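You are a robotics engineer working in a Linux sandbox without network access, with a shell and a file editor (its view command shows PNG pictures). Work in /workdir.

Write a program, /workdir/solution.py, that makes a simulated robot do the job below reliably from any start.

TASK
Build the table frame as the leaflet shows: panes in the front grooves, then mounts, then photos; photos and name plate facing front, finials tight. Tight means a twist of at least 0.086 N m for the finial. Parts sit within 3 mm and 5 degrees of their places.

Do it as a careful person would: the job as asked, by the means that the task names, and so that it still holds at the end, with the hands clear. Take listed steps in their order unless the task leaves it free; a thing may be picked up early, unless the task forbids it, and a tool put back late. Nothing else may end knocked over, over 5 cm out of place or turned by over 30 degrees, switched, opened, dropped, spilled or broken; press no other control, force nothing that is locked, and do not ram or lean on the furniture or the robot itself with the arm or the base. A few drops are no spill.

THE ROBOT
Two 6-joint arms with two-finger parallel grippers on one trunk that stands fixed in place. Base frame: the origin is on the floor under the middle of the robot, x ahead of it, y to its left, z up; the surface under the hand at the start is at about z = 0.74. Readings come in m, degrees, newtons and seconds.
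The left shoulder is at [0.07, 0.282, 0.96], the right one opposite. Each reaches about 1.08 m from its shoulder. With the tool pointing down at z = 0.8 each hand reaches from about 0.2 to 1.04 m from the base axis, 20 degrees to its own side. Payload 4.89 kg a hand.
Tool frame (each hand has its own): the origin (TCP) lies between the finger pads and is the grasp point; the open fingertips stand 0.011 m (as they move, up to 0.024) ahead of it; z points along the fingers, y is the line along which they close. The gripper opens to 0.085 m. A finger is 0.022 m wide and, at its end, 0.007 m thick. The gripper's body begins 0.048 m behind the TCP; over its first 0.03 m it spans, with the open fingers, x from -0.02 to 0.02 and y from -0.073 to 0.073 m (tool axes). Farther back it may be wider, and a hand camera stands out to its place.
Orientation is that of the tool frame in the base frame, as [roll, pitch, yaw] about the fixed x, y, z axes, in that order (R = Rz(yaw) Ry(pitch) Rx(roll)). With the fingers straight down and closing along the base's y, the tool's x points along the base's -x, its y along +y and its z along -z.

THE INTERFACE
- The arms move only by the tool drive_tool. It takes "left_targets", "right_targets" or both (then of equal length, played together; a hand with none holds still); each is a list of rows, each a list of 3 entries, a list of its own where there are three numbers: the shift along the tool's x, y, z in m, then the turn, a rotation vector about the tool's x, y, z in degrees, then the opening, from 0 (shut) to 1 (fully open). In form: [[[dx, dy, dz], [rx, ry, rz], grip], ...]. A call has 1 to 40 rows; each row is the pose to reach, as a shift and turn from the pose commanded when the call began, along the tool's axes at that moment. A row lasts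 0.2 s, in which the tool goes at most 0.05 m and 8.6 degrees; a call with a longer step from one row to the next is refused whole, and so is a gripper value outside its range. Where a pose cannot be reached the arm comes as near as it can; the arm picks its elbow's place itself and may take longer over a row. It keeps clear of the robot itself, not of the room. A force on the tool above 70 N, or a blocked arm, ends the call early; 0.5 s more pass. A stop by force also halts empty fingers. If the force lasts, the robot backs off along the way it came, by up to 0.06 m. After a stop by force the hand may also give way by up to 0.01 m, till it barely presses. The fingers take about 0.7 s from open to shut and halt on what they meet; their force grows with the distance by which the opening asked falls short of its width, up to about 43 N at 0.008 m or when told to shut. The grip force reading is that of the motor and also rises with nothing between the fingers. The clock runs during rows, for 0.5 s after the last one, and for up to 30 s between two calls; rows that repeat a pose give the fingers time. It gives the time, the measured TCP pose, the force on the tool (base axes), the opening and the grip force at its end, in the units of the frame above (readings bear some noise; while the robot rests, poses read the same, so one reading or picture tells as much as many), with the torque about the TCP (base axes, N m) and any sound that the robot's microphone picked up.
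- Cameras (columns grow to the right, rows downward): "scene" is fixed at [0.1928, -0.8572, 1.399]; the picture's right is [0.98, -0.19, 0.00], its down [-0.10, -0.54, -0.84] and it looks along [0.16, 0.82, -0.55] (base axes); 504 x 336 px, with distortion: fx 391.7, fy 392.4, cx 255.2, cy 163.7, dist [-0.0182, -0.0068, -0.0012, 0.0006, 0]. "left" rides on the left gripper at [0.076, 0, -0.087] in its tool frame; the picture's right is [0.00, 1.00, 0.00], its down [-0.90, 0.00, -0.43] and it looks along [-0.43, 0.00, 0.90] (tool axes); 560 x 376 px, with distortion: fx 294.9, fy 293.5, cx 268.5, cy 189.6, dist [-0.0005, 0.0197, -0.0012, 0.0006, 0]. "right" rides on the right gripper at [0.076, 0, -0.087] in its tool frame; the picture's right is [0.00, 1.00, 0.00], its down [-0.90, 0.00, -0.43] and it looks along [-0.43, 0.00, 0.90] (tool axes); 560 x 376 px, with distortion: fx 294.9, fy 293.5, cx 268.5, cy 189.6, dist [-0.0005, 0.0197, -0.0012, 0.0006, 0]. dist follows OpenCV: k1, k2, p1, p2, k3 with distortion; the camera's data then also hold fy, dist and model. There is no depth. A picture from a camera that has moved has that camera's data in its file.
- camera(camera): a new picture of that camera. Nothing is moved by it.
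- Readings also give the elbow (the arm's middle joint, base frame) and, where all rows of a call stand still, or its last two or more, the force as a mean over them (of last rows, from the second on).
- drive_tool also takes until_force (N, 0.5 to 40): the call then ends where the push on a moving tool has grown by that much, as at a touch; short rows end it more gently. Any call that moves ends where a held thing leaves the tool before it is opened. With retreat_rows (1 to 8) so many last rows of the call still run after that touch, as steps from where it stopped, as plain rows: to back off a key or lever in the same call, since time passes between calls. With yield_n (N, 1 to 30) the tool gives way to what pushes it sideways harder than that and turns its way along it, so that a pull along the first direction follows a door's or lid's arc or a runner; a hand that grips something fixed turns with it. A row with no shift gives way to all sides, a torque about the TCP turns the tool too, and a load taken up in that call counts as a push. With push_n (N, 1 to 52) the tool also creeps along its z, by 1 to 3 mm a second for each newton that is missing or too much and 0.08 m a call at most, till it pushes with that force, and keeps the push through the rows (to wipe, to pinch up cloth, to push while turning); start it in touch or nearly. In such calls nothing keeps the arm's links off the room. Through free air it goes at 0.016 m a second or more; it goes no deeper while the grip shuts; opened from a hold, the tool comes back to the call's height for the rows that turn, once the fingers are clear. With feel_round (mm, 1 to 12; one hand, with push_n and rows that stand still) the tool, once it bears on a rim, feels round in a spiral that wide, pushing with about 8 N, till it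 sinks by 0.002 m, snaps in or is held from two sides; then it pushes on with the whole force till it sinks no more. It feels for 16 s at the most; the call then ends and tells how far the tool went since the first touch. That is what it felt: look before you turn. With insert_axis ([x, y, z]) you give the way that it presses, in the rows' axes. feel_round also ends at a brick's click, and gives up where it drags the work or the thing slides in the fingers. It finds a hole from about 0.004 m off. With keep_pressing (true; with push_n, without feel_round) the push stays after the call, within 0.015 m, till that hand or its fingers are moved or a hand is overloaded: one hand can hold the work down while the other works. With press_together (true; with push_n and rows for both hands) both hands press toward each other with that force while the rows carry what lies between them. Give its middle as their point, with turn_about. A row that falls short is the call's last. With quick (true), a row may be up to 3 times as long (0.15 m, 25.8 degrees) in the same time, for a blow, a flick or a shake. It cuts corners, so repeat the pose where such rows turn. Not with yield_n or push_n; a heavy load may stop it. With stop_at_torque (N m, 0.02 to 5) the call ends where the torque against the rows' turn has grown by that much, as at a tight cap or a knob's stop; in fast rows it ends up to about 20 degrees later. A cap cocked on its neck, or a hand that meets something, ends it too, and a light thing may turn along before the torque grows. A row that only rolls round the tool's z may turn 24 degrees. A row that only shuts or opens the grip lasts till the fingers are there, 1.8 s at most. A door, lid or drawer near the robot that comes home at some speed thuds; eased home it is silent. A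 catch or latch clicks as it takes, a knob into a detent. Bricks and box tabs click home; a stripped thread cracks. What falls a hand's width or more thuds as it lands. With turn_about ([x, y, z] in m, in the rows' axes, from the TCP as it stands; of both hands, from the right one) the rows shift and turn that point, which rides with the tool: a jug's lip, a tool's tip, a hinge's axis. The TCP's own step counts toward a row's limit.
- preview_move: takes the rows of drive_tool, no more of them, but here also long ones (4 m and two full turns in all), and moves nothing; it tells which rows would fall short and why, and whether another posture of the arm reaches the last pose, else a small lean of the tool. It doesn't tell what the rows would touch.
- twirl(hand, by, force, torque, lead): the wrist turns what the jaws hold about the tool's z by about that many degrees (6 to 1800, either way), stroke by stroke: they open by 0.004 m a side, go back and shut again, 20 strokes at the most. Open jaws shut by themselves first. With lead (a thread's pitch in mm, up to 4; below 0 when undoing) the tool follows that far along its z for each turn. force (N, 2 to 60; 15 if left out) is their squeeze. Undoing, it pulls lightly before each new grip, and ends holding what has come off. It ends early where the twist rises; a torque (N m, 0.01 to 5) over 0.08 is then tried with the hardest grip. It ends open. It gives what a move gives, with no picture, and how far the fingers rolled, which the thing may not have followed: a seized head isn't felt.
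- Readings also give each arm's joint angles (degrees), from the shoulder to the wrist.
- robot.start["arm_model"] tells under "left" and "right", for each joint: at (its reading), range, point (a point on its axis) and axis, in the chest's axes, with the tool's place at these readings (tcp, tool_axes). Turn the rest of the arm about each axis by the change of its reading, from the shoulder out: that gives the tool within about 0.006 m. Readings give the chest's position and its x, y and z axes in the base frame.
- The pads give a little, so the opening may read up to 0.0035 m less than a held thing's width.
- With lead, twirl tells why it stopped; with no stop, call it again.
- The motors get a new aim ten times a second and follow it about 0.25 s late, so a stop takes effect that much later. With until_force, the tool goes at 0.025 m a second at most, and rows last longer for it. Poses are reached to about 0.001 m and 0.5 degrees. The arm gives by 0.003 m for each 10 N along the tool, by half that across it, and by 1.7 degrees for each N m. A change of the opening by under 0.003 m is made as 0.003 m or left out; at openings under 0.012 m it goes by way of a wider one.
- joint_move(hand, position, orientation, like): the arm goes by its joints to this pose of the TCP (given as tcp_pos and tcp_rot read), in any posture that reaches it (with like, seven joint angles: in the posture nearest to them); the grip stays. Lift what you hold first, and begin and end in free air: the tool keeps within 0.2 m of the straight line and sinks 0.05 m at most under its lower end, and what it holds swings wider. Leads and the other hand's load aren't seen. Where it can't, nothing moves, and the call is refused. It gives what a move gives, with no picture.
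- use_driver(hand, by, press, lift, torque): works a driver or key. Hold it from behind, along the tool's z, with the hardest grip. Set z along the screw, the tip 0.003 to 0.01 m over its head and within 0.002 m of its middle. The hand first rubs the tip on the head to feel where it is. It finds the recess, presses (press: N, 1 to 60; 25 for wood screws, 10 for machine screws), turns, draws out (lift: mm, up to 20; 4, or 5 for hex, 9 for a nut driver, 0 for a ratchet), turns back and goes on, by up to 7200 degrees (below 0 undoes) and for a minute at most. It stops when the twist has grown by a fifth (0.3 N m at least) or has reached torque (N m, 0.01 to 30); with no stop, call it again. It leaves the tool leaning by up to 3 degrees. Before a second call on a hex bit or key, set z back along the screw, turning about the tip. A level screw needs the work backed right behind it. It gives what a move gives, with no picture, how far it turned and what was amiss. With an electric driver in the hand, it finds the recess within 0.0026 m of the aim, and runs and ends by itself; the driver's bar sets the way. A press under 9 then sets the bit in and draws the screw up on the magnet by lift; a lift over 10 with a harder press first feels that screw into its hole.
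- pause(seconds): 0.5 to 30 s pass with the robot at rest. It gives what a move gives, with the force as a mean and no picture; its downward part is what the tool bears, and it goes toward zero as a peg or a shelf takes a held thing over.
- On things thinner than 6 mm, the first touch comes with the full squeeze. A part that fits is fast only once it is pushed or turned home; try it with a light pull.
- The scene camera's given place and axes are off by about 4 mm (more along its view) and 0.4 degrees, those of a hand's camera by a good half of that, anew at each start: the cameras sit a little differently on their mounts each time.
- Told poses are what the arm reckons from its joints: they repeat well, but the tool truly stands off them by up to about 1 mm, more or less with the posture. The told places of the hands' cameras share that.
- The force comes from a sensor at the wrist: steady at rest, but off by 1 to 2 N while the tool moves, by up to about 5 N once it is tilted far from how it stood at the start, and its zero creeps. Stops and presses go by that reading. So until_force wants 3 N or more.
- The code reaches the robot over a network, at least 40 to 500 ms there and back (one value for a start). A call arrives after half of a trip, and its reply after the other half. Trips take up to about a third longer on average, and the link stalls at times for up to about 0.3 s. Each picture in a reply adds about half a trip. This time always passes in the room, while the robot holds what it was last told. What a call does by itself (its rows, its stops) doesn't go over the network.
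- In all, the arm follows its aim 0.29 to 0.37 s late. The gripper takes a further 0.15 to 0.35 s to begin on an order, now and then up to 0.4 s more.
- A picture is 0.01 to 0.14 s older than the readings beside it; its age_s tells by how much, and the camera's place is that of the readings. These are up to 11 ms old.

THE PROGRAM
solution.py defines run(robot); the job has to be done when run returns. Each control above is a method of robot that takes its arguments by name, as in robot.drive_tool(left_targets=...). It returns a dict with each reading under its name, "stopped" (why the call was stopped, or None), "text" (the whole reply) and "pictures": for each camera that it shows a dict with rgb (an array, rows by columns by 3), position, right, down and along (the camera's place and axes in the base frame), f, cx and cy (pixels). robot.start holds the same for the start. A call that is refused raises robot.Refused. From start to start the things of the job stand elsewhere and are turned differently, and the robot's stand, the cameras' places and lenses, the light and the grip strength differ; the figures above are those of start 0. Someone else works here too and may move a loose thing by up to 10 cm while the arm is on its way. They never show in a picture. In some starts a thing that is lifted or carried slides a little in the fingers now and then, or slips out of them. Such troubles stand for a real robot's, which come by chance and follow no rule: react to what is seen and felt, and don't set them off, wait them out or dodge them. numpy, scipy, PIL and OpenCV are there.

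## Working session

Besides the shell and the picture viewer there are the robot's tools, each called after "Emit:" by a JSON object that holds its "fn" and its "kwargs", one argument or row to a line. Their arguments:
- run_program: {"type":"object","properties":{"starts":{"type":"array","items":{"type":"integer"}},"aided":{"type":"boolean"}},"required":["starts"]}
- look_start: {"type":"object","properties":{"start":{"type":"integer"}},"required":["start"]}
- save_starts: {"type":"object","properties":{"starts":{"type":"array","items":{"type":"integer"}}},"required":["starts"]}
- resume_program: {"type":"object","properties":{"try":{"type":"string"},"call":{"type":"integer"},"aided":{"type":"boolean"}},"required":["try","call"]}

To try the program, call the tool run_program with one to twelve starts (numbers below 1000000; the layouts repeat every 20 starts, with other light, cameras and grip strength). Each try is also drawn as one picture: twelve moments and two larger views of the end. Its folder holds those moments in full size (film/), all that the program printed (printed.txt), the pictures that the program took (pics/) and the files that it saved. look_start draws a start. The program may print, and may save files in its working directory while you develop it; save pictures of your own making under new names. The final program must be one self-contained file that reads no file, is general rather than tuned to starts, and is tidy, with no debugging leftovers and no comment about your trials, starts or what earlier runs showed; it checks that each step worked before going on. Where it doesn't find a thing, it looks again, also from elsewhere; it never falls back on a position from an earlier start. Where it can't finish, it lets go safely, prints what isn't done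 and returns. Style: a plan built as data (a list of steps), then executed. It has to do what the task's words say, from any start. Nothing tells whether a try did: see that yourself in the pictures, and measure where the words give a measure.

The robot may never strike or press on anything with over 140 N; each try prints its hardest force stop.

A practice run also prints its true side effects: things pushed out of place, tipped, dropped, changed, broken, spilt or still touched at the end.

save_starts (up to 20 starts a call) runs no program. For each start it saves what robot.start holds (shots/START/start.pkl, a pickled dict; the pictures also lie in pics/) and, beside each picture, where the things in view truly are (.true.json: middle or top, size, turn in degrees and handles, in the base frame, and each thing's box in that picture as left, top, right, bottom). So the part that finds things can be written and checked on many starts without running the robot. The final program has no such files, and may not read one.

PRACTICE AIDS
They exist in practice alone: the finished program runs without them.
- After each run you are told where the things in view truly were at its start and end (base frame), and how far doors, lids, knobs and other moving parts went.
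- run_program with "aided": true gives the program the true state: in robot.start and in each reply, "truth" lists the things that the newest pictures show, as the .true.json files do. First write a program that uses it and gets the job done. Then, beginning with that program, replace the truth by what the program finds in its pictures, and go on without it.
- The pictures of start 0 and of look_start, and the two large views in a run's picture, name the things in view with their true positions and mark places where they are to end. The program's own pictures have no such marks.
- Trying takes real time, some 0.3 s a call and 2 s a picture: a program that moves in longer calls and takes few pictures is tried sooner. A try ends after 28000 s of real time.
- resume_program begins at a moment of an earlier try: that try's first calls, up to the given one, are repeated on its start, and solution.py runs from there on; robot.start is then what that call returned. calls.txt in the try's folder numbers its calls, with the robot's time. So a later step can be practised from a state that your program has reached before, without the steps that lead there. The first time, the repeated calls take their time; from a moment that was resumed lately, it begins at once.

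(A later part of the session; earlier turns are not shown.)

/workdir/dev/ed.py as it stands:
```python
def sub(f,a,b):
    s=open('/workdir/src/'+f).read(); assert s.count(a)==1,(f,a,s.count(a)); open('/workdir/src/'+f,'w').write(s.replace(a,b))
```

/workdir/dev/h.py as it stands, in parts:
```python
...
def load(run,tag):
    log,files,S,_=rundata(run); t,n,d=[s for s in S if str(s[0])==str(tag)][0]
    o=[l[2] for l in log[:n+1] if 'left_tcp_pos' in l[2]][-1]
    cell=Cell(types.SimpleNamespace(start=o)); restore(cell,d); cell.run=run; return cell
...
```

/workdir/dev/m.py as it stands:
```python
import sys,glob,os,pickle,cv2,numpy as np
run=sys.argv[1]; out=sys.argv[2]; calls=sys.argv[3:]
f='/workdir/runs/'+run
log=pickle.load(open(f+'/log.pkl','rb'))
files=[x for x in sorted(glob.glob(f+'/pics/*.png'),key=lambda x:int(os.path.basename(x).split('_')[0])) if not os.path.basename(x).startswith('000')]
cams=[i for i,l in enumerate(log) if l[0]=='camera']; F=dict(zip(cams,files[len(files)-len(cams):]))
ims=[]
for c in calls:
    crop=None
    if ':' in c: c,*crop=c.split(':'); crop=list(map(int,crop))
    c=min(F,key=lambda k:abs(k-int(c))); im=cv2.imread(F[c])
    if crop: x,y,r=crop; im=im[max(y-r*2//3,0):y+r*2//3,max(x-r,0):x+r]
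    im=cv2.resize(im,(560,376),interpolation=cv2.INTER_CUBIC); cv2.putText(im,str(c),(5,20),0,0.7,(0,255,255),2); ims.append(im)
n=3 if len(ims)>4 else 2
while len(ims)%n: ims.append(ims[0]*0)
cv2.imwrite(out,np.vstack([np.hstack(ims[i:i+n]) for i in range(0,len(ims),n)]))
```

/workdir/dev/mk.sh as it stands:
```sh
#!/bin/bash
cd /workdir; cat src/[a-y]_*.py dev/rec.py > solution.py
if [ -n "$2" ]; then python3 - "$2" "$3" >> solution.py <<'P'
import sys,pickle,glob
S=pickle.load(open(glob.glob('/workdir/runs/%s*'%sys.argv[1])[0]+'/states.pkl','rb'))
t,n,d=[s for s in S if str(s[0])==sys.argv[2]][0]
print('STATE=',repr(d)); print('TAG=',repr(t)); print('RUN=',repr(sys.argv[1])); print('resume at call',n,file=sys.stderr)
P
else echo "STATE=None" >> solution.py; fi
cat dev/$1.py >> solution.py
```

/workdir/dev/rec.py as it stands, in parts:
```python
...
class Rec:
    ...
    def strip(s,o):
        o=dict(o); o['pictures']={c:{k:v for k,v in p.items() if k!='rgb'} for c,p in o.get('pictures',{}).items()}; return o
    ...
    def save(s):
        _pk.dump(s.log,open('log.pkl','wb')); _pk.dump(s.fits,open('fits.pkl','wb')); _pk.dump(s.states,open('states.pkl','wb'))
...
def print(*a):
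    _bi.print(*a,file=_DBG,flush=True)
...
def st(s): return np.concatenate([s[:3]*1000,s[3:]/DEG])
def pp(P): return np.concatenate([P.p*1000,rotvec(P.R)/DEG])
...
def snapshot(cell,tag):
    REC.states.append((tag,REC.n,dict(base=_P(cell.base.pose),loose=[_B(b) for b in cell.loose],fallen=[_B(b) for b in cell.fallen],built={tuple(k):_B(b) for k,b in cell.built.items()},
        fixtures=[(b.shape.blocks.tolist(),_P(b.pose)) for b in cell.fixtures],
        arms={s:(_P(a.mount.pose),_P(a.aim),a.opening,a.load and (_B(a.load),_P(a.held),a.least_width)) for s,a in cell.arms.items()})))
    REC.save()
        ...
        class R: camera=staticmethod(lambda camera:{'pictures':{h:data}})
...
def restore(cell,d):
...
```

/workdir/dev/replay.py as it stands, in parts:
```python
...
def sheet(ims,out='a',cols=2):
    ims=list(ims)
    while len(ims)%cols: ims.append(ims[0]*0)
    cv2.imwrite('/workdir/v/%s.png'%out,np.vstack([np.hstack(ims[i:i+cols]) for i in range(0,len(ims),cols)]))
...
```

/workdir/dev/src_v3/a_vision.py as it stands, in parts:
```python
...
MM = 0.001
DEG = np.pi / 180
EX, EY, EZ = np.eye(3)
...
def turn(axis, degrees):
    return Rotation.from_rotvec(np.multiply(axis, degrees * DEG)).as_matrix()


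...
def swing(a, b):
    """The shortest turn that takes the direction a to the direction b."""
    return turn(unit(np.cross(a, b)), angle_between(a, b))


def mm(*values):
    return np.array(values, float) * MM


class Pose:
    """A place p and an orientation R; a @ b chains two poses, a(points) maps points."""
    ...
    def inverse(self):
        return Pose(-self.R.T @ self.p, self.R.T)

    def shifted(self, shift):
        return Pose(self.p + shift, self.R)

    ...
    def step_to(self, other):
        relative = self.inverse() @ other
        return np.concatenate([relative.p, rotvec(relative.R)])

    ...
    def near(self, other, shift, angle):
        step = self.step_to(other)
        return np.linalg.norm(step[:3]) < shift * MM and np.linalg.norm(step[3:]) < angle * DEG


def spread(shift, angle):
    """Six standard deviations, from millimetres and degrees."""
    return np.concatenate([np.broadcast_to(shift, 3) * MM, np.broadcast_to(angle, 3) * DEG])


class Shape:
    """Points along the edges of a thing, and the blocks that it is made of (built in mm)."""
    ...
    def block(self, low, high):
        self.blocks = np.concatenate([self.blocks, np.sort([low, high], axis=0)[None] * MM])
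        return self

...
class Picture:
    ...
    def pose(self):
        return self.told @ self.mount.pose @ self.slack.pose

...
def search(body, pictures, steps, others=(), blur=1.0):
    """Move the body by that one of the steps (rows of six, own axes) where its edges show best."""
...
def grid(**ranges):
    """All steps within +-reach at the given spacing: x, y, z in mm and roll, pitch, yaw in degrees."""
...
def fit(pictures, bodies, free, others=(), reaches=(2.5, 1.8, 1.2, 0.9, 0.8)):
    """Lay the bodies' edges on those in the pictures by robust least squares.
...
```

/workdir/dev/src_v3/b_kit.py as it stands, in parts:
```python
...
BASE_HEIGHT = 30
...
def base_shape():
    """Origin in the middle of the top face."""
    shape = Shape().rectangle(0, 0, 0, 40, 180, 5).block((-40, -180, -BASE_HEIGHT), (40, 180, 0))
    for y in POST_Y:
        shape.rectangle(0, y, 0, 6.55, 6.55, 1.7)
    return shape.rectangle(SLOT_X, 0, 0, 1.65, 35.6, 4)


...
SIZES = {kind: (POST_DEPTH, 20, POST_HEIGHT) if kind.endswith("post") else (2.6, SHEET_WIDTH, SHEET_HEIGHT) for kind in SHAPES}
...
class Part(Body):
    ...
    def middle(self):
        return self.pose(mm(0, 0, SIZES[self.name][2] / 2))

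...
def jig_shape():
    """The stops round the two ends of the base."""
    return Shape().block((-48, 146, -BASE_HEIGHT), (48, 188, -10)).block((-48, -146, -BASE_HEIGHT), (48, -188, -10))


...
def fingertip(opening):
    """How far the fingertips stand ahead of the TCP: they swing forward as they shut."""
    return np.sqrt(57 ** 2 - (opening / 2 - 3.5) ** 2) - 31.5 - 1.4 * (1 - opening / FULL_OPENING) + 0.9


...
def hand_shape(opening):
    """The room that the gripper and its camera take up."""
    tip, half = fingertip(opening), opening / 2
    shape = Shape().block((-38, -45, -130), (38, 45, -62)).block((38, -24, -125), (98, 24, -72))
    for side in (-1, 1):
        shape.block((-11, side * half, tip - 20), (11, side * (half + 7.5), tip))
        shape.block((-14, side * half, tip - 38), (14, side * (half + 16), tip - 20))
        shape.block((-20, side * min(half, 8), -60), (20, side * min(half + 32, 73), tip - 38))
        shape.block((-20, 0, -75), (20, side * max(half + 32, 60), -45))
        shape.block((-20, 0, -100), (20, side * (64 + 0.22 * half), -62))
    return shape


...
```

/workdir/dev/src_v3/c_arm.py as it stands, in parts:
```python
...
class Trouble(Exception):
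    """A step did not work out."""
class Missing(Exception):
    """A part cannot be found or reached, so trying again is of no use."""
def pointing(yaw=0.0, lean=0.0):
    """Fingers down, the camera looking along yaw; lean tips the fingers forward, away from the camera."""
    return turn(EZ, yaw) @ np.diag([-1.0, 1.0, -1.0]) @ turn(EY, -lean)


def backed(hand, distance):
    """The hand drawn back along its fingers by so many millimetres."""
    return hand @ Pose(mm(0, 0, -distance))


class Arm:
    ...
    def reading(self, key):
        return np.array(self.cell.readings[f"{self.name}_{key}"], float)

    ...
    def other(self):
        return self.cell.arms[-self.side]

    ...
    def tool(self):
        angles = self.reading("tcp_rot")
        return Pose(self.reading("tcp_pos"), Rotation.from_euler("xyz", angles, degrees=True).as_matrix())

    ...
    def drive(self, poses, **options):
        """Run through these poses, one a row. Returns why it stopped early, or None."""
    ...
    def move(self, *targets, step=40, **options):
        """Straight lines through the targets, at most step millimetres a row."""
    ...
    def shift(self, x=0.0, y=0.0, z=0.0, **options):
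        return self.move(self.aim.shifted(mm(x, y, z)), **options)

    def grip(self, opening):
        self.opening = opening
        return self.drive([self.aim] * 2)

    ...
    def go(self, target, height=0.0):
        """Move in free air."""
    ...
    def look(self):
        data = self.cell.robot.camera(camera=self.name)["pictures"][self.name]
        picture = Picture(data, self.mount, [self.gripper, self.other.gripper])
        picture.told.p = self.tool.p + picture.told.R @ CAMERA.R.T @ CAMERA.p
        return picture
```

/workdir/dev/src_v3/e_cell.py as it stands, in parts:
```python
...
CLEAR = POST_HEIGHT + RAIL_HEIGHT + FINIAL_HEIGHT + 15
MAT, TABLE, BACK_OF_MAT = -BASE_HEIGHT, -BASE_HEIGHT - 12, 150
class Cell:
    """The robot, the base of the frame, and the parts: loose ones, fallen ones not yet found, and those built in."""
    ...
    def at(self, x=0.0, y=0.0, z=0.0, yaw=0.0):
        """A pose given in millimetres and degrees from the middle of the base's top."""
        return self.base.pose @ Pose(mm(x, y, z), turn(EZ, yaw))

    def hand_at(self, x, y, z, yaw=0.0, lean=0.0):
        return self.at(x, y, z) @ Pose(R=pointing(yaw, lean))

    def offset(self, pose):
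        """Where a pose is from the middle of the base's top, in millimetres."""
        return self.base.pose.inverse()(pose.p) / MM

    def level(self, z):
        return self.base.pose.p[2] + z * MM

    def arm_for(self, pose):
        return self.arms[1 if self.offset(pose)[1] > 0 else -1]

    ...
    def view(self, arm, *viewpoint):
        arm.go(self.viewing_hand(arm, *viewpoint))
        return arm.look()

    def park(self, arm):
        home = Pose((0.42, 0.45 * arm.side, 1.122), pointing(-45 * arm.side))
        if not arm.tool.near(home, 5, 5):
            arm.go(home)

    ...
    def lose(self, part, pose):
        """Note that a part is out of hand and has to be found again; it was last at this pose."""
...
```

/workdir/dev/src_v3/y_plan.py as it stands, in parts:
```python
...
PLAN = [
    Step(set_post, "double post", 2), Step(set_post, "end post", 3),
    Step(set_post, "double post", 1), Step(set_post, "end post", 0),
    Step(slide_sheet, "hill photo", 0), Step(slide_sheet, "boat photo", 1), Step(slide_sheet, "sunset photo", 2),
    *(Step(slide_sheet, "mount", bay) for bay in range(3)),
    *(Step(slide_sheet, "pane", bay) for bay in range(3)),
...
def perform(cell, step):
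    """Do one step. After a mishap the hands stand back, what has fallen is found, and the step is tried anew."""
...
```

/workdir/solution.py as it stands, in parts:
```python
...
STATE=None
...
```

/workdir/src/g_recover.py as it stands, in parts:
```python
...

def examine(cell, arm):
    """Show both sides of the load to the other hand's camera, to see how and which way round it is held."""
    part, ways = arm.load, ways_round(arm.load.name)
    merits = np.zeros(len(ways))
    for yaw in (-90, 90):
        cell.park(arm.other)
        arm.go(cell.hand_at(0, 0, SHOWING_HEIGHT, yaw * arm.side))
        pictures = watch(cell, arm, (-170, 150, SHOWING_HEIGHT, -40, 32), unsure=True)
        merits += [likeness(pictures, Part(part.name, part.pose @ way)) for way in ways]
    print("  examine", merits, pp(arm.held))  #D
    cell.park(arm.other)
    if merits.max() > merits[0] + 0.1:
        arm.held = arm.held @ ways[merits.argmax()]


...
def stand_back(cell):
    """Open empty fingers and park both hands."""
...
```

View /workdir/v/a.png

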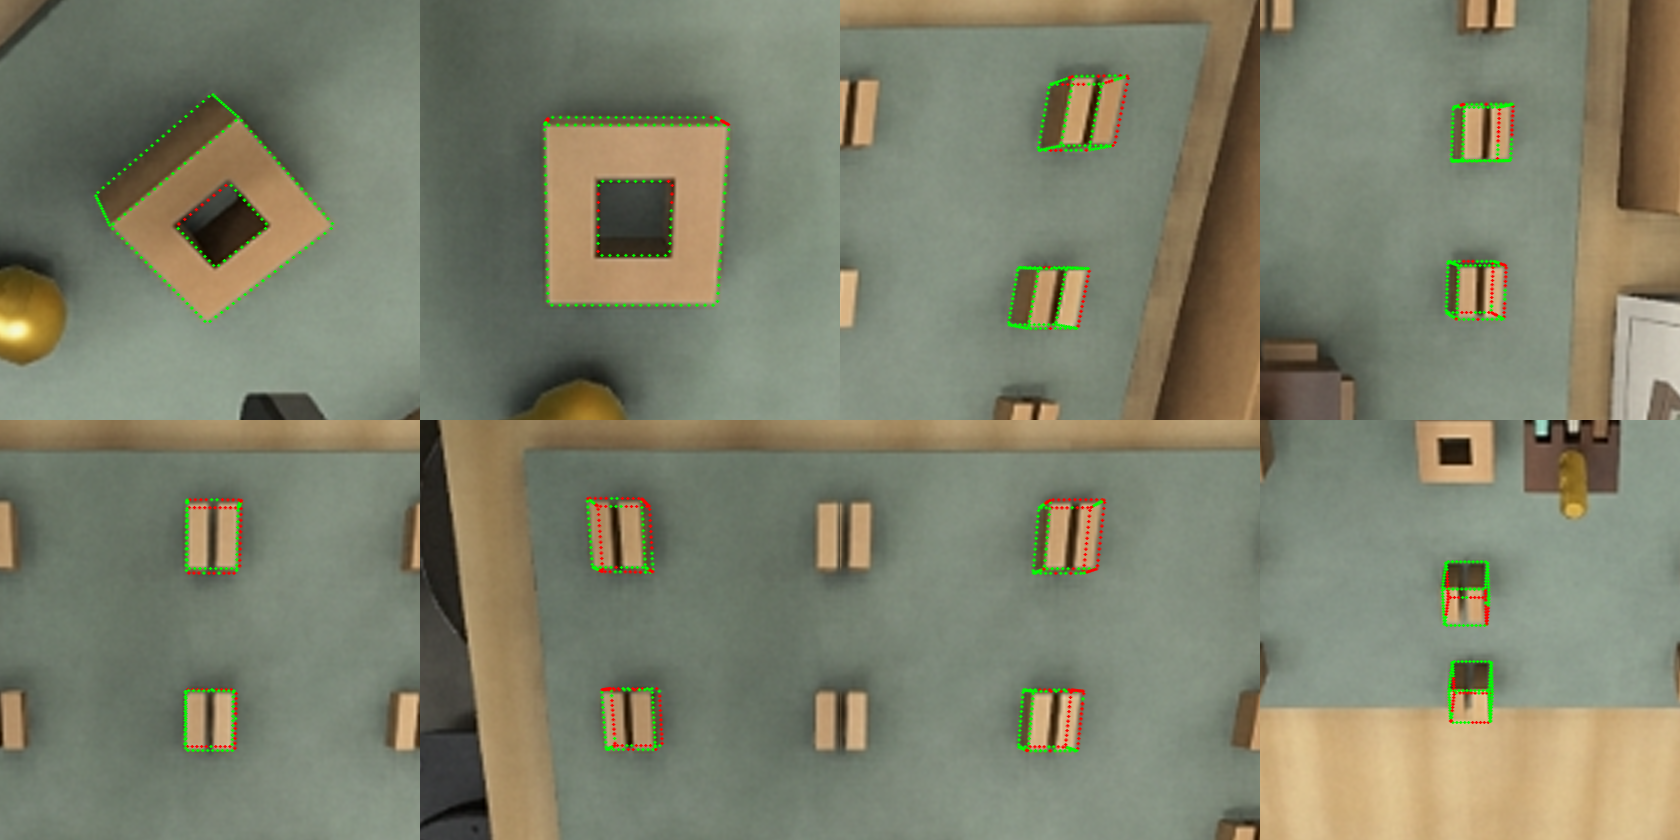

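```bash
cd /workdir; cat > dev/e11.py <<'P'
import traceback
def flat(part,cell,z=MAT):
    up=part.pose.R[:,0]*np.sign(part.pose.R[2,0]); mid=Pose(part.middle)
    part.pose=mid@Pose(R=swing(up,EZ))@mid.inverse()@part.pose
    part.pose=part.pose.shifted(EZ*(cell.level(z+1.4)-part.middle[2]))
def F(arm): return arm.reading('ft_force')
def run(robot):
    r=Rec(robot); cell=Cell(r)
    try:
        restore(cell,STATE); stand_back(cell)
        part=cell.fallen.pop(); part.pose=Pose(mm(475.16,-391.11,752.19),Rotation.from_rotvec(np.array([-71.4,-66.88,-72.05])*DEG).as_matrix()); flat(part,cell)
        arm=cell.arms[-1]
        def measure():
            x,y,_=cell.offset(Pose(part.middle)); ps=[]; arm.opening=85
            for dx,yaw in ((-30,45),(0,90)):
                arm.go(cell.hand_at(x+dx,y,90,yaw),cell.level(120)); ps.append(arm.look())
            search(part,ps,grid(y=(10,1),z=(10,1),roll=(8,1)))
            sh=fit(ps,[part],{part:spread([0.3,2,2],[2,0.1,0.1])},reaches=(1.5,1,0.8))[part]
            print('measure',round(sh,2),cell.offset(Pose(part.middle)),pp(part.pose)[3:],REC.n)
        measure()
        cell.view(arm.other,-60,-130,200,-80,25)
        def border(opening):
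            ends=[part.pose(mm(0,0,z)) for z in (7,120)]; mid=min(ends,key=lambda p:p[1])
            mid=max([part.pose(mm(0,y,85)) for y in (-37.45,37.45)],key=lambda p:p[0])
            across=part.pose.R[:,1]*np.sign(part.pose.R[0,1])
            yaw=np.arctan2(across[1],across[0])/DEG+90
            return Pose([*mid[:2],cell.level(MAT+fingertip(opening))],pointing(yaw))
        for dz,close in ((-1,0),(0,0),(0.7,0),(1.4,0),(-1,12),(0.7,12)):
            arm.opening=24; hand=border(24)
            arm.go(hand.shifted(mm(0,0,30))); arm.move(hand.shifted(mm(0,0,4)),step=10)
            s=arm.shift(z=-8,step=0.5,until_force=3)
            print('touch',bool(s),st(hand.step_to(arm.tool)),F(arm))
            arm.aim=arm.tool; arm.shift(z=dz)
            print(' set',dz,close,st(hand.step_to(arm.tool)),F(arm))
            arm.grip(close); arm.drive([arm.aim]*2)
            print(' shut',round(arm.width,1),st(hand.step_to(arm.tool)),F(arm),arm.reading('grip_force'),REC.n)
            arm.look()
            arm.shift(z=12,step=2); print(' lifted',round(arm.width,1),F(arm)); arm.other.look()
            arm.shift(z=-11+max(-dz,0),step=2); arm.grip(24); arm.shift(z=40)
            measure()
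    except Exception: print(traceback.format_exc())
    finally: r.save()
P
python3 - <<'P'
import pickle
print([(s[0],s[1]) for s in pickle.load(open('/workdir/runs/018_start127/states.pkl','rb'))])
P
dev/mk.sh e11 018_start127 seek267 2>&1 | tail -1
```

```text
[('survey', 50), (0, 74), (1, 99), (2, 124), (3, 148), (4, 174), (5, 202), (6, 229), (7, 254), ('seek269', 269)]
IndexError: list index out of range
```

```bash
cd /workdir; dev/mk.sh e11 018_start127 seek269; python3 -m py_compile solution.py
```

```text
resume at call 269
```

Emit:
{"fn": "resume_program", "kwargs": {
  "try": "018_start127",
  "call": 269
}}

```text
start 127: the program ran to its end; ended at 565 s after 9 calls; force stops 0; side effects: none; picture: runs/019_start127/film.png
truly, at the start (base frame, m): end post middle [0.317, 0.2, 0.835], turned -90.0 degrees; double grooved post middle [0.417, 0.2, 0.835], turned -90.0 degrees; double grooved post middle [0.417, -0.3, 0.835], turned -90.0 degrees; end post middle [0.317, -0.3, 0.835], turned -90.0 degrees; small pane middle [0.302, 0.315, 0.815], turned -90.0 degrees; small window mount middle [0.562, 0.315, 0.815], turned -90.0 degrees; hill photo middle [0.417, -0.422, 0.815], turned -90.0 degrees; small pane middle [0.387, 0.315, 0.815], turned -90.0 degrees; small window mount middle [0.562, 0.195, 0.815], turned -90.0 degrees; boat photo middle [0.532, -0.408, 0.815], turned -90.0 degrees; small pane middle [0.472, 0.315, 0.815], turned -90.0 degrees; small window mount middle [0.562, -0.29, 0.815], turned -90.0 degrees; sunset photo middle [0.302, -0.408, 0.815], turned -90.0 degrees; top rail middle [0.367, -0.09, 0.758], turned 93.0 degrees; name plate middle [0.299, -0.05, 0.767], turned -90.0 degrees; finial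 middle [0.304, 0.139, 0.762], turned -144.0 degrees
truly, at the end (base frame, m): end post middle [0.462, 0.102, 0.845], turned -90.0 degrees; double grooved post middle [0.462, 0.0, 0.845], turned -90.0 degrees; double grooved post middle [0.462, -0.101, 0.845], turned -89.0 degrees; end post middle [0.462, -0.202, 0.845], turned 90.0 degrees; small pane middle [0.302, 0.315, 0.815], turned -90.0 degrees; small window mount middle [0.562, 0.315, 0.815], turned -90.0 degrees; hill photo middle [0.469, 0.051, 0.845], turned -90.0 degrees; small window mount middle [0.462, 0.052, 0.845], turned -90.0 degrees; boat photo middle [0.469, -0.051, 0.845], turned -90.0 degrees; small window mount middle [0.479, -0.329, 0.753], turned -3.0 degrees; sunset photo middle [0.469, -0.151, 0.845], turned -90.0 degrees; top rail middle [0.367, -0.09, 0.758], turned 93.0 degrees; name plate middle [0.299, -0.05, 0.767], turned -90.0 degrees; finial middle [0.304, 0.139, 0.762], turned -144.0 degrees; finial middle [0.296, 0.014, 0.762], turned 97.0 degrees; finial middle [0.299, -0.13, 0.765], turned -90.0 degrees
```

```bash
cd /workdir; d=$(ls -d runs/* | tail -1); echo $d; cut -c1-200 $d/dbg.txt
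```

```text
runs/019_start127
measure 0.8 [  16.78 -278.99  -28.1 ] [-71.79 -67.63 -71.81] 8
Traceback (most recent call last):
  File "solution.py", line 1967, in run
    cell.view(arm.other,-60,-130,200,-80,25)
    ~~~~~~~~~^^^^^^^^^^^^^^^^^^^^^^^^^^^^^^^
  File "solution.py", line 1150, in view
    arm.go(self.viewing_hand(arm, *viewpoint))
    ~~~~~~^^^^^^^^^^^^^^^^^^^^^^^^^^^^^^^^^^^^
  File "solution.py", line 793, in go
    raise Trouble(f"the {self.name} arm did not get where it was sent ({stopped or 'it fell short'})")
<run_path>.Trouble: the left arm did not get where it was sent (out of reach)
```

```bash
cd /workdir; python3 - <<'P'
s=open('dev/e11.py').read()
s=s.replace("cell.view(arm.other,-60,-130,200,-80,25)","pass").replace("; arm.other.look()","; arm.look()")
open('dev/e11.py','w').write(s)
P
dev/mk.sh e11 018_start127 seek269
```

```text
resume at call 269
```

Emit:
{"fn": "resume_program", "kwargs": {
  "try": "018_start127",
  "call": 269
}}

```text
start 127: the program ran to its end; ended at 711 s after 104 calls; force stops 0; side effects: none; picture: runs/020_start127/film.png
truly, at the start (base frame, m): end post middle [0.317, 0.2, 0.835], turned -90.0 degrees; double grooved post middle [0.417, 0.2, 0.835], turned -90.0 degrees; double grooved post middle [0.417, -0.3, 0.835], turned -90.0 degrees; end post middle [0.317, -0.3, 0.835], turned -90.0 degrees; small pane middle [0.302, 0.315, 0.815], turned -90.0 degrees; small window mount middle [0.562, 0.315, 0.815], turned -90.0 degrees; hill photo middle [0.417, -0.422, 0.815], turned -90.0 degrees; small pane middle [0.387, 0.315, 0.815], turned -90.0 degrees; small window mount middle [0.562, 0.195, 0.815], turned -90.0 degrees; boat photo middle [0.532, -0.408, 0.815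], turned -90.0 degrees; small pane middle [0.472, 0.315, 0.815], turned -90.0 degrees; small window mount middle [0.562, -0.29, 0.815], turned -90.0 degrees; sunset photo middle [0.302, -0.408, 0.815], turned -90.0 degrees; top rail middle [0.367, -0.09, 0.758], turned 93.0 degrees; name plate middle [0.299, -0.05, 0.767], turned -90.0 degrees; finial middle [0.304, 0.139, 0.762], turned -144.0 degrees
truly, at the end (base frame, m): end post middle [0.462, 0.102, 0.845], turned -90.0 degrees; double grooved post middle [0.462, 0.0, 0.845], turned -90.0 degrees; double grooved post middle [0.462, -0.101, 0.845], turned -89.0 degrees; end post middle [0.462, -0.202, 0.845], turned 90.0 degrees; small pane middle [0.302, 0.315, 0.815], turned -90.0 degrees; small window mount middle [0.562, 0.315, 0.815], turned -90.0 degrees; hill photo middle [0.469, 0.051, 0.845], turned -90.0 degrees; small pane middle [0.387, 0.315, 0.815], turned -90.0 degrees; small window mount middle [0.462, 0.052, 0.845], turned -90.0 degrees; boat photo middle [0.469, -0.051, 0.845], turned -90.0 degrees; small pane middle [0.472, 0.315, 0.815], turned -90.0 degrees; small window mount middle [0.479, -0.329, 0.753], turned -3.0 degrees; sunset photo middle [0.469, -0.151, 0.845], turned -90.0 degrees; top rail middle [0.367, -0.09, 0.758], turned 93.0 degrees; name plate middle [0.299, -0.05, 0.767], turned -90.0 degrees; finial middle [0.304, 0.139, 0.762], turned -144.0 degrees
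```

```bash
cd /workdir; d=$(ls -d runs/* | tail -1); echo $d; cut -c1-200 $d/dbg.txt
```

```text
runs/020_start127
measure 0.8 [  16.75 -279.04  -28.07] [-71.79 -67.63 -71.8 ] 8
touch True [-0.09 -0.13 -0.   -0.1   0.   -0.32] [ 1.  -0.4 -0.1]
 set -1 0 [-0.09 -0.13 -0.   -0.1   0.   -0.32] [ 0.6 -0.5  2.5]
 shut 13.6 [-0.17  0.27 -0.4  -0.1   0.   -0.32] [-0.7  0.1  4.4] 28.8 14
 lifted 13.6 [ 1.1 -0.2 -0.8]
measure 0.81 [  16.51 -279.13  -27.74] [-71.59 -67.78 -71.58] 24
touch True [-0.18 -0.06 -0.    0.1  -0.   -0.24] [ 1.2 -0.2  0.2]
 set 0 0 [-0.18 -0.06 -0.    0.1  -0.   -0.24] [ 1.4 -0.3 -0.2]
 shut 13.6 [-0.08 -0.17 -0.6   0.1  -0.1  -0.24] [ 1.7 -0.9  0.6] 28.6 30
 lifted 13.6 [ 1.5 -0.1 -1.5]
measure 0.79 [  16.08 -279.27  -27.96] [-71.43 -67.96 -71.3 ] 40
touch True [-0.23 -0.51 -0.   -0.   -0.1  -0.02] [ 1.9 -0.3  0.3]
 set 0.7 0 [-0.33 -0.4  -1.   -0.   -0.1  -0.02] [ 1.9 -0.1 -0.1]
 shut 13.2 [-0.33 -0.4  -1.   -0.   -0.1  -0.02] [ 1.8 -0.5  0.4] 28.9 46
 lifted 13.2 [ 1.5 -0.8 -1.1]
measure 0.77 [  16.05 -279.42  -27.99] [-71.41 -68.06 -71.22] 56
touch True [ 0.17 -0.58  0.2   0.1   0.    0.26] [ 0.9 -0.1  0. ]
 set 1.4 0 [-0.03 -0.57 -1.1   0.1   0.    0.26] [ 1.2 -0.1 -0.2]
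 shut 13.2 [-0.03 -0.57 -1.1   0.1   0.    0.26] [ 1.1 -0.3 -0.4] 28.6 62
 lifted 13.2 [ 1.2 -0.9 -2. ]
measure 0.78 [  16.31 -279.26  -28.04] [-71.5  -68.01 -71.4 ] 72
touch True [-0.36  0.07 -0.   -0.1  -0.2  -0.02] [1.8 0.4 0.2]
 set -1 12 [-0.46  0.07 -0.   -0.   -0.2  -0.02] [1.3 0.4 2.6]
 shut 13.6 [-0.47 -0.02 -0.3   0.   -0.   -0.02] [2.1 0.7 2.3] 16.9 78
 lifted 13.6 [ 0.8  0.6 -1.6]
measure 0.79 [  16.13 -279.12  -28.03] [-71.44 -68.   -71.34] 88
touch True [ 0.3  -0.47  0.1   0.1  -0.2   0.05] [ 2.2 -0.5 -0.3]
 set 0.7 12 [-0.1  -0.45 -1.1   0.1  -0.2   0.05] [ 2.  -0.4 -0.6]
     #93 drive r t=696 [ 517.2 -308.7  777. ] [-179.9, 0.2, -92.9] F [1.9, -0.5, -0.4] w 0.0209 stopped in row 2 (right hand): the held thing left the tool
 shut 13.2 [-0.1  -0.45 -1.1   0.1  -0.2   0.05] [ 1.9 -0.6 -0.5] 2.5 94
 lifted 13.2 [ 1.4  0.3 -1.1]
measure 0.77 [  16.17 -279.04  -27.95] [-71.5  -68.02 -71.37] 104
```

```bash
cd /workdir; python3 dev/m.py 020_start127 /tmp/a.png 8 15 17 65
```

```text
(no output)
```

View /tmp/a.png

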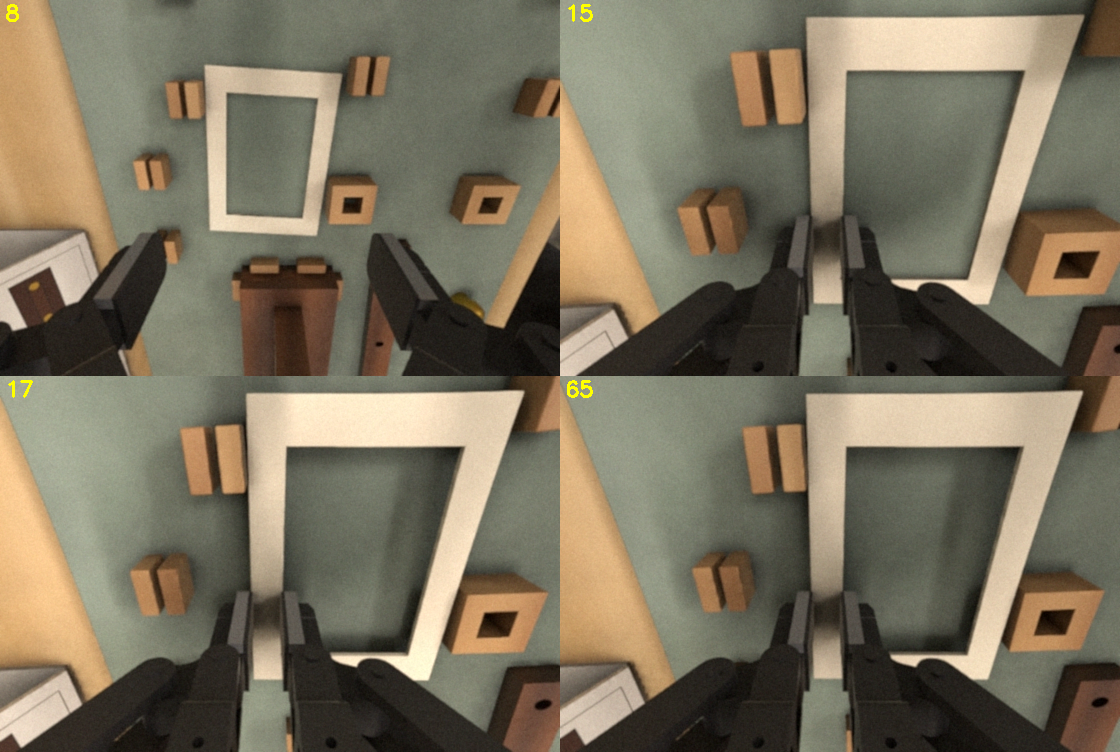

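```bash
cd /workdir; python3 - <<'P'
exec(open('dev/ed.py').read())
sub('b_kit.py','''    return Shape().block((-48, 146, -BASE_HEIGHT), (48, 188, -10)).block((-48, -146, -BASE_HEIGHT), (48, -188, -10))''',
'''    shape = Shape()
    for side in (-1, 1):
        shape.block((-48, 146 * side, -BASE_HEIGHT), (48, 174 * side, -10))
        shape.block((-34, 180 * side, -BASE_HEIGHT), (34, 188 * side, -10))
    return shape''')
sub('b_kit.py','''        shape.block((-11, side * half, tip - 20), (11, side * (half + 7.5), tip))
''','''        shape.block((-11, side * half, tip - 8), (11, side * (half + 7.5), tip))
        shape.block((-11, side * half, tip - 20), (11, side * (half + 12), tip - 8))
''')
sub('g_recover.py','''def examine(cell, arm):''','''Push = namedtuple("Push", "cost arm hand opening ahead gap length")
Push.__doc__ = """A way to push a flat sheet of this length by the gap (mm) along ahead, from this pose of the hand."""
PUSH_FORCE, TIP_LEAN = 12, 3.6


def pushes(cell, sheet):
    """The ways to push a flat sheet against something fixed with the sides of both fingertips.
    The hand leans a little, so that the tips' leading edges meet the sheet's edge at half its height."""
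    obstacles, floor = cell.obstacles(but=sheet), sheet.middle[2] - 4 * MM
    fixed = cKDTree(np.vstack([body.bulk for body in (cell.base, *cell.fixtures)]))
    low = obstacles.data[obstacles.data[:, 2] < floor + 9 * MM]
    for axis, sign in itertools.product((1, 2), (1, -1)):
        length, width, ahead = SIZES[sheet.name][axis], SIZES[sheet.name][3 - axis], sign * sheet.pose.R[:, axis]
        edge = Pose(sheet.middle - ahead * length / 2 * MM, np.c_[ahead, np.cross(EZ, ahead), EZ])
        points = edge.inverse()(low) / MM
        points = points[(np.abs(points[:, 1]) < width / 2) & (points[:, 0] > length - 4)]
        stop = points[points[:, 0] < points[:, 0].min(initial=length + 250) + 1.5]
        if not len(stop) or fixed.query(edge(stop * MM))[0].max() > 2 * MM:
            continue
        gap, contact = max(stop[:, 0].min() - length, 0), stop[:, 1].mean()
        way = [(-3, 0, 100), (-3, 0, 50), (-3, 0, 15), *((x, 0, 0) for x in np.linspace(-3, gap, 8))]
        way += [(gap + length * (1 - np.cos(a)), 0, length * np.sin(a)) for a in np.linspace(0, np.pi / 2, 10)]
        for opening, yaw, arm in itertools.product((60, 40, 20), (0, 180), cell.arms.values()):
            aside = np.clip(contact, *np.multiply((-1, 1), (width - opening) / 2 - 5))
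            R = edge.R @ turn(EY, -TIP_LEAN) @ pointing(yaw)
            hand = backed(Pose(edge(mm(-11, aside, -0.7)), R), fingertip(opening))
            room = min(arm.room(hand.shifted(edge.R @ mm(*at)), opening, obstacles, floor - 2 * MM) for at in way)
            cost = gap + 10 * max(abs(contact - aside) - opening / 2, 0) - opening / 2 + 20 * (arm is not cell.arm_for(hand))
            if room > 1.5 and not any(hand.near(failed, 8, 12) for failed in cell.failed_grips):
                yield Push(cost, arm, hand, opening, ahead, gap, length)


def raise_sheet(cell, sheet):
    """Wedge a flat sheet, too wide for the fingers, against something fixed and walk its near edge up till it stands."""
    push = min(pushes(cell, sheet), key=lambda push: push.cost, default=None)
    if not push:
        raise Missing(f"the {sheet.name} lies where the fingers cannot get at it")
    _, arm, hand, arm.opening, ahead, gap, length = push
    print("  push", arm.name, cell.offset(hand), push[3:])  #D
    cell.park(arm.other)
    cell.failed_grips.append(hand)
    arm.go(hand.shifted(mm(0, 0, 50) - ahead * 3 * MM), cell.level(CLEAR + 70))
    cell.lose(sheet, sheet.pose)
    if arm.shift(z=-46, step=10, until_force=8) or not arm.shift(z=-8, step=0.5, until_force=3):
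        raise Trouble(f"the fingers do not come down beside the {sheet.name}")
    arm.move(arm.tool.shifted(mm(0, 0, 0.2)))
    unloaded = arm.reading("ft_force")
    print("  down", st(hand.step_to(arm.tool)), unloaded)  #D
    if not arm.move(arm.aim.shifted(ahead * (gap + 30) * MM), step=3, until_force=PUSH_FORCE):
        raise Trouble(f"nothing stops the {sheet.name}")
    print("  wedged", st(hand.step_to(arm.tool)), arm.reading("ft_force"))  #D
    shift, across = arm.tool.p - hand.p, np.cross(EZ, ahead)
    foot, reach = Pose(arm.tool.p + ahead * (length - 2) * MM, hand.R), length - 4
    for angle in (0, 0, 3, *range(6, 91, 6)):
        spoke = turn(across, angle) @ -ahead
        arm.move(foot.shifted(spoke * reach * MM), step=5)
        force = (arm.reading("ft_force") - unloaded) @ spoke
        reach += 0.17 * (force - PUSH_FORCE)
        print("  raise", angle, round(force, 1), round(reach, 1), arm.reading("ft_force") - unloaded, (arm.tool.p - foot.p) / MM)  #D
        if angle % 30 == 0: arm.look()  #D
        if reach < length - 14:
            raise Trouble(f"the {sheet.name} slid off the fingertips")
    arm.shift(z=8, step=1)
    arm.look()  #D
    arm.shift(z=40)
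    arm.look()  #D
    pivot = Pose(sheet.middle + ahead * length / 2 * MM)
    standing = pivot @ Pose(R=turn(across, 90)) @ pivot.inverse() @ sheet.pose
    sheet.pose = standing.shifted(ahead * (shift @ ahead - 1.4 * MM) - EZ * 1.4 * MM)
    cell.fallen.remove(sheet)
    cell.loose.append(sheet)


def examine(cell, arm):''')
P
cat > dev/e12.py <<'P'
import traceback
def run(robot):
    r=Rec(robot); cell=Cell(r)
    try:
        restore(cell,STATE); stand_back(cell)
        part=cell.fallen.pop(); part.pose=Pose(mm(475.16,-391.11,752.19),Rotation.from_rotvec(np.array([-71.79,-67.63,-71.8])*DEG).as_matrix())
        up=part.pose.R[:,0]*np.sign(part.pose.R[2,0]); part.pose=Pose(R=swing(up,EZ)@part.pose.R)
        part.pose=part.pose.shifted(cell.at(16.75,-279.04,MAT+1.4).p-part.middle); cell.loose.append(part); part.astray=True
        for p in pushes(cell,part): print(round(p.cost,1),p.arm.name,cell.offset(p.hand),p[3:])
        raise_sheet(cell,part)
        snapshot(cell,'raised')
        step=PLAN[8]; perform(cell,step)
    except Exception: print(traceback.format_exc())
    finally: r.save()
P
dev/mk.sh e12 018_start127 seek269
```

```text
resume at call 269
```

Emit:
{"fn": "resume_program", "kwargs": {
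  "try": "018_start127",
  "call": 269
}}

```text
start 127: the program ran to its end; ended at 708 s after 83 calls; force stops 0; side effects: none; picture: runs/021_start127/film.png
truly, at the start (base frame, m): end post middle [0.317, 0.2, 0.835], turned -90.0 degrees; double grooved post middle [0.417, 0.2, 0.835], turned -90.0 degrees; double grooved post middle [0.417, -0.3, 0.835], turned -90.0 degrees; end post middle [0.317, -0.3, 0.835], turned -90.0 degrees; small pane middle [0.302, 0.315, 0.815], turned -90.0 degrees; small window mount middle [0.562, 0.315, 0.815], turned -90.0 degrees; hill photo middle [0.417, -0.422, 0.815], turned -90.0 degrees; small pane middle [0.387, 0.315, 0.815], turned -90.0 degrees; small window mount middle [0.562, 0.195, 0.815], turned -90.0 degrees; boat photo middle [0.532, -0.408, 0.815], turned -90.0 degrees; small pane middle [0.472, 0.315, 0.815], turned -90.0 degrees; small window mount middle [0.562, -0.29, 0.815], turned -90.0 degrees; sunset photo middle [0.302, -0.408, 0.815], turned -90.0 degrees; top rail middle [0.367, -0.09, 0.758], turned 93.0 degrees; name plate middle [0.299, -0.05, 0.767], turned -90.0 degrees; finial middle [0.304, 0.139, 0.762], turned -144.0 degrees
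truly, at the end (base frame, m): end post middle [0.462, 0.102, 0.845], turned -90.0 degrees; double grooved post middle [0.461, 0.001, 0.845], turned -90.0 degrees; double grooved post middle [0.462, -0.101, 0.845], turned -90.0 degrees; end post middle [0.462, -0.202, 0.845], turned 90.0 degrees; small pane middle [0.302, 0.315, 0.815], turned -90.0 degrees; small window mount middle [0.562, 0.315, 0.815], turned -90.0 degrees; hill photo middle [0.468, 0.051, 0.845], turned -90.0 degrees; small pane middle [0.387, 0.315, 0.815], turned -90.0 degrees; small window mount middle [0.462, 0.052, 0.845], turned -90.0 degrees; boat photo middle [0.468, -0.051, 0.845], turned -90.0 degrees; small pane middle [0.472, 0.315, 0.815], turned -90.0 degrees; small window mount middle [0.461, -0.05, 0.845], turned 90.0 degrees; sunset photo middle [0.469, -0.151, 0.845], turned -90.0 degrees; top rail middle [0.367, -0.09, 0.758], turned 93.0 degrees; name plate middle [0.299, -0.05, 0.767], turned -90.0 degrees; finial middle [0.304, 0.139, 0.763], turned -145.0 degrees
```

```bash
cd /workdir; d=$(ls -d runs/* | tail -1); echo $d; cut -c1-200 $d/dbg.txt
```

```text
runs/021_start127
-28.2 right [  74.48 -263.29   -9.88] (60, array([-1.  ,  0.06,  0.  ]), 1.793147118034213, 88.9)
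-18.2 right [  74.72 -263.3    -6.13] (40, array([-1.  ,  0.06,  0.  ]), 1.793147118034213, 88.9)
-8.2 right [  74.83 -263.31   -4.39] (20, array([-1.  ,  0.06,  0.  ]), 1.793147118034213, 88.9)
  push right [  74.48 -263.29   -9.88] (60, array([-1.  ,  0.06,  0.  ]), 1.793147118034213, 88.9)
  down [-2.57  0.26 -0.21  0.09  0.2   0.08] [ 0.5 -0.3 -0.3]
  wedged [ 2.08  0.59 -0.42  0.1  -0.1   0.08] [ 3.1  0.  -0.4]
  raise 0 6.6 84.0 [6.6 0.3 0. ] [86.75 -5.19  0.4 ]
  raise 0 9.7 83.6 [ 9.8  1.8 -0.1] [86.65 -5.59  0.1 ]
  raise 3 10.8 83.4 [10.8 -0.1  0.7] [86.15 -4.89  5.1 ]
  raise 6 11.0 83.2 [11.1  1.4  0.2] [85.75 -5.39  9.3 ]
  raise 12 11.4 83.1 [11.3 -0.5  1.5] [84.35 -4.89 18.7 ]
  raise 18 10.6 82.9 [10.5 -0.2  2.1] [81.85 -4.89 27.3 ]
  raise 24 10.1 82.5 [ 9.6 -0.3  3.2] [78.55 -5.29 35.9 ]
  raise 30 9.3 82.1 [ 8.7 -0.6  3.5] [74.35 -4.59 43.7 ]
  raise 36 9.2 81.6 [ 7.9 -1.9  4.7] [69.65 -4.59 50.9 ]
  raise 42 11.1 81.4 [ 9.  -1.1  6.5] [63.65 -3.99 58.  ]
  raise 48 11.5 81.4 [ 8.6 -1.2  7.7] [57.75 -3.89 64.  ]
  raise 54 10.8 81.2 [ 7.6 -0.6  7.8] [50.45 -3.49 69.8 ]
  raise 60 10.6 80.9 [ 6.5 -0.8  8.5] [42.85 -3.29 74.7 ]
  raise 66 12.0 80.9 [ 6.  -0.6 10.5] [36.25 -2.59 79.  ]
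     #28 drive r t=590 [ 483.1 -309.6  852. ] [179.9, -3.4, 176.9] F [3.0, -1.0, 3.6] w 0.0568 stopped in row 1 (right hand): the held thing left the tool
  raise 72 4.5 79.7 [ 2.5 -0.7  3.9] [35.25 -2.99 80.2 ]
  raise 78 21.9 81.3 [ 5.4 -1.7 21.2] [18.15 -1.19 84.6 ]
  raise 84 20.0 82.7 [ 3.5 -1.1 19.7] [ 9.55 -0.59 86.2 ]
  raise 90 16.4 83.4 [ 1.1 -1.4 16.4] [ 0.05 -0.09 87.2 ]
     #35 drive r t=598 [ 446.3 -306.6  900.9] [180.0, -3.6, 176.4] F [0.9, -0.4, -1.1] w 0.0601 stopped in row 2 (right hand): the held thing left the tool
  room 3.0 right [  0.    51.45  63.5   69.28  69.28 -69.28] (15, 2.6) [-0.  0. -1.]
  take mount 2.4 [ 0.15 -0.54 -0.26  0.1  -0.2   0.18] [ 1.5 -0.5 -0.1] 23.2
  gripped 41
  lifted 43 2.4 [ 1.7 -0.4 -1.2] [  0.17  -0.24 -80.36   0.1   -0.2    0.18]
  watch 0.54 [0.06 0.88 0.46 0.27 0.2  0.02] 2.4 47
  watch 0.61 [-0.01  0.11 -2.21 -0.29 -0.04 -0.07] 2.4 52
  examine [1.26 1.26 1.26 1.26] [ 65.27   0.04  50.48 -69.19 -69.06  69.22]
  hand over [  0.     0.   135.01 127.28 127.28   0.  ] (20, 2.6) [ 422.05  -91.96 1144.41 -100.72  100.9    41.92]
  take mount 2.4 [ 0.1  -0.17 -0.06 -0.26 -0.06  0.26] [-1.4 -1.5 -0.1] 23.1
  watch 0.67 [-0.39 -0.7   0.93 -0.22  0.18  0.03] 2.4 68
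  steady 5 False [ 0.18 -0.01 -0.83 -0.3   0.32  0.2 ]
  probe (0, 0) False [  0.08   0.08 120.67  -0.3    0.32   0.2 ] [-0.3 -0.7 -0.1]
  lower [ 0.27 -0.18 19.57 -0.3   0.32  0.2 ] [ 0.3  0.6 -0.3]
  confirm mount 0.83 [-0.87 -0.46  0.56 -0.    0.2   0.29] 83 707.5
```

```bash
cd /workdir; sed -n 20,30p runs/018_start122/dbg.txt | cut -c1-200; grep -h "watch" runs/018*/dbg.txt runs/013*/dbg.txt | python3 -c "
import sys,re,numpy as np
for l in sys.stdin:
    m=re.search(r'watch (\S+) \[(.*?)\] (\S+)',l); v=np.array(m[2].split(),float)
    if abs(v[2])>3.5 or abs(v[0])>2 or abs(v[1])>2.5 or abs(v[3:]).max()>2 or float(m[1])<0.55: print(l.strip())
"; python3 dev/m.py 018_start122 /tmp/a.png 115 117 124 126
```

```text
  confirm end post 0.79 [-0.24 -0.02 -0.07  0.    0.04 -0.12] 105 207.1
STEP double post 1 105
  inspect double post 0.78 [-44.98 249.8   -9.74] [-0.02 -0.23 -0.12  0.   -0.   -0.04]
  room 3.0 left [  0.     0.   120.   127.28 127.28   0.  ] (38, 22.4) [ 0. -0. -1.]
  take double post 22.4 [ 0.23  0.09  0.39  0.1   0.5  -0.24] [-0.1  0.   0.1] 39.7
  watch 0.56 [ 0.2  -0.23  0.32 -0.12 -0.05 -0.05] 22.4 118
  steady 1 False [-0.19 -0.13  0.63 -0.27  0.02 -0.02]
  probe (0, 0) True [-0.19 -0.33 23.23 -0.27  0.02 -0.02] [-0.3 -0.1  0. ]
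  watch 0.6 [ 0.16 -0.01  0.12 -0.   -0.05 -0.03] 22.4 126
  steady 1 False [ 0.27  0.19 -0.2   0.05 -0.02 -0.04]
  probe (0, 0) True [ 0.27  0.09 22.8   0.05 -0.02 -0.04] [ 0.  -0.4  0.3]
watch 0.77 [ 0.12 -0.55  0.3   4.9  -0.02 -0.  ] 20.7 444
watch 0.58 [ 0.1  -0.58  0.85  6.09 -0.02 -0.  ] 20.4 428
watch 0.68 [ 0.08  0.74  1.39 -5.36 -0.05  0.  ] 20.8 497
watch 0.38 [-0.03  0.21 -1.58 -0.12  0.    0.  ] 20.4 617
watch 0.41 [-0.09  0.34 -1.93 -0.01  0.    0.  ] 20.4 625
watch 0.38 [-0.04  0.48 -2.61 -0.   -0.   -0.  ] 20.4 634
watch 0.78 [ -0.17   0.57 -22.06   0.09   0.02  -0.23] 22.4 204
watch 0.74 [-0.14 -0.14 -6.67 -0.13  0.05 -0.06] 2.4 458
watch 0.75 [ 0.1  -0.69  0.98  4.86 -0.03  0.  ] 20.9 645
watch 0.81 [ 2.8   0.   -0.92  0.   -0.8   0.01] 70.0 545
watch 0.81 [-0.05 -1.53 -8.65 -0.73 -0.03 -0.08] 2.8 220
watch 0.71 [-0.03  0.84  1.09 -5.07 -0.05  0.  ] 20.6 478
watch 0.71 [ 0.27 -0.74  0.7   5.78 -0.04 -0.  ] 20.8 438
watch 0.71 [-0.01  0.19  0.85 -3.67 -0.04  0.  ] 20.8 464
watch 0.65 [ 0.07 -0.37  0.88  5.91 -0.03 -0.  ] 20.4 574
watch 0.75 [-0.11 -0.8   0.1   4.41 -0.03 -0.  ] 20.4 615
watch 0.73 [ 0.38  5.15 -1.04  2.42 -0.16 -0.03] 22.4 100
watch 0.69 [-0.53  0.62 -4.23 -0.26  0.13 -0.  ] 2.8 358
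watch 0.68 [-0.08 -0.42 -6.39 -0.21 -0.04 -0.08] 2.4 481
watch 0.71 [-0.1  -0.76  0.33  5.22  0.01  0.  ] 20.8 606
watch 0.75 [ 0.03 -0.74  0.84  5.51 -0.   -0.  ] 20.0 649
watch 0.72 [-0.17  0.93  1.09 -4.11 -0.01  0.  ] 20.8 675
watch 0.77 [ 0.2  -0.77 -0.18  4.89 -0.03 -0.  ] 20.0 599
watch 0.74 [ 0.02  0.64 -0.05 -5.52 -0.04  0.  ] 20.5 736
watch 0.73 [ 0.27  3.72 -1.5   1.86 -0.11  0.04] 22.8 221
watch 0.68 [-0.08 -0.35 -3.53  0.03  0.02 -0.05] 2.4 506
```

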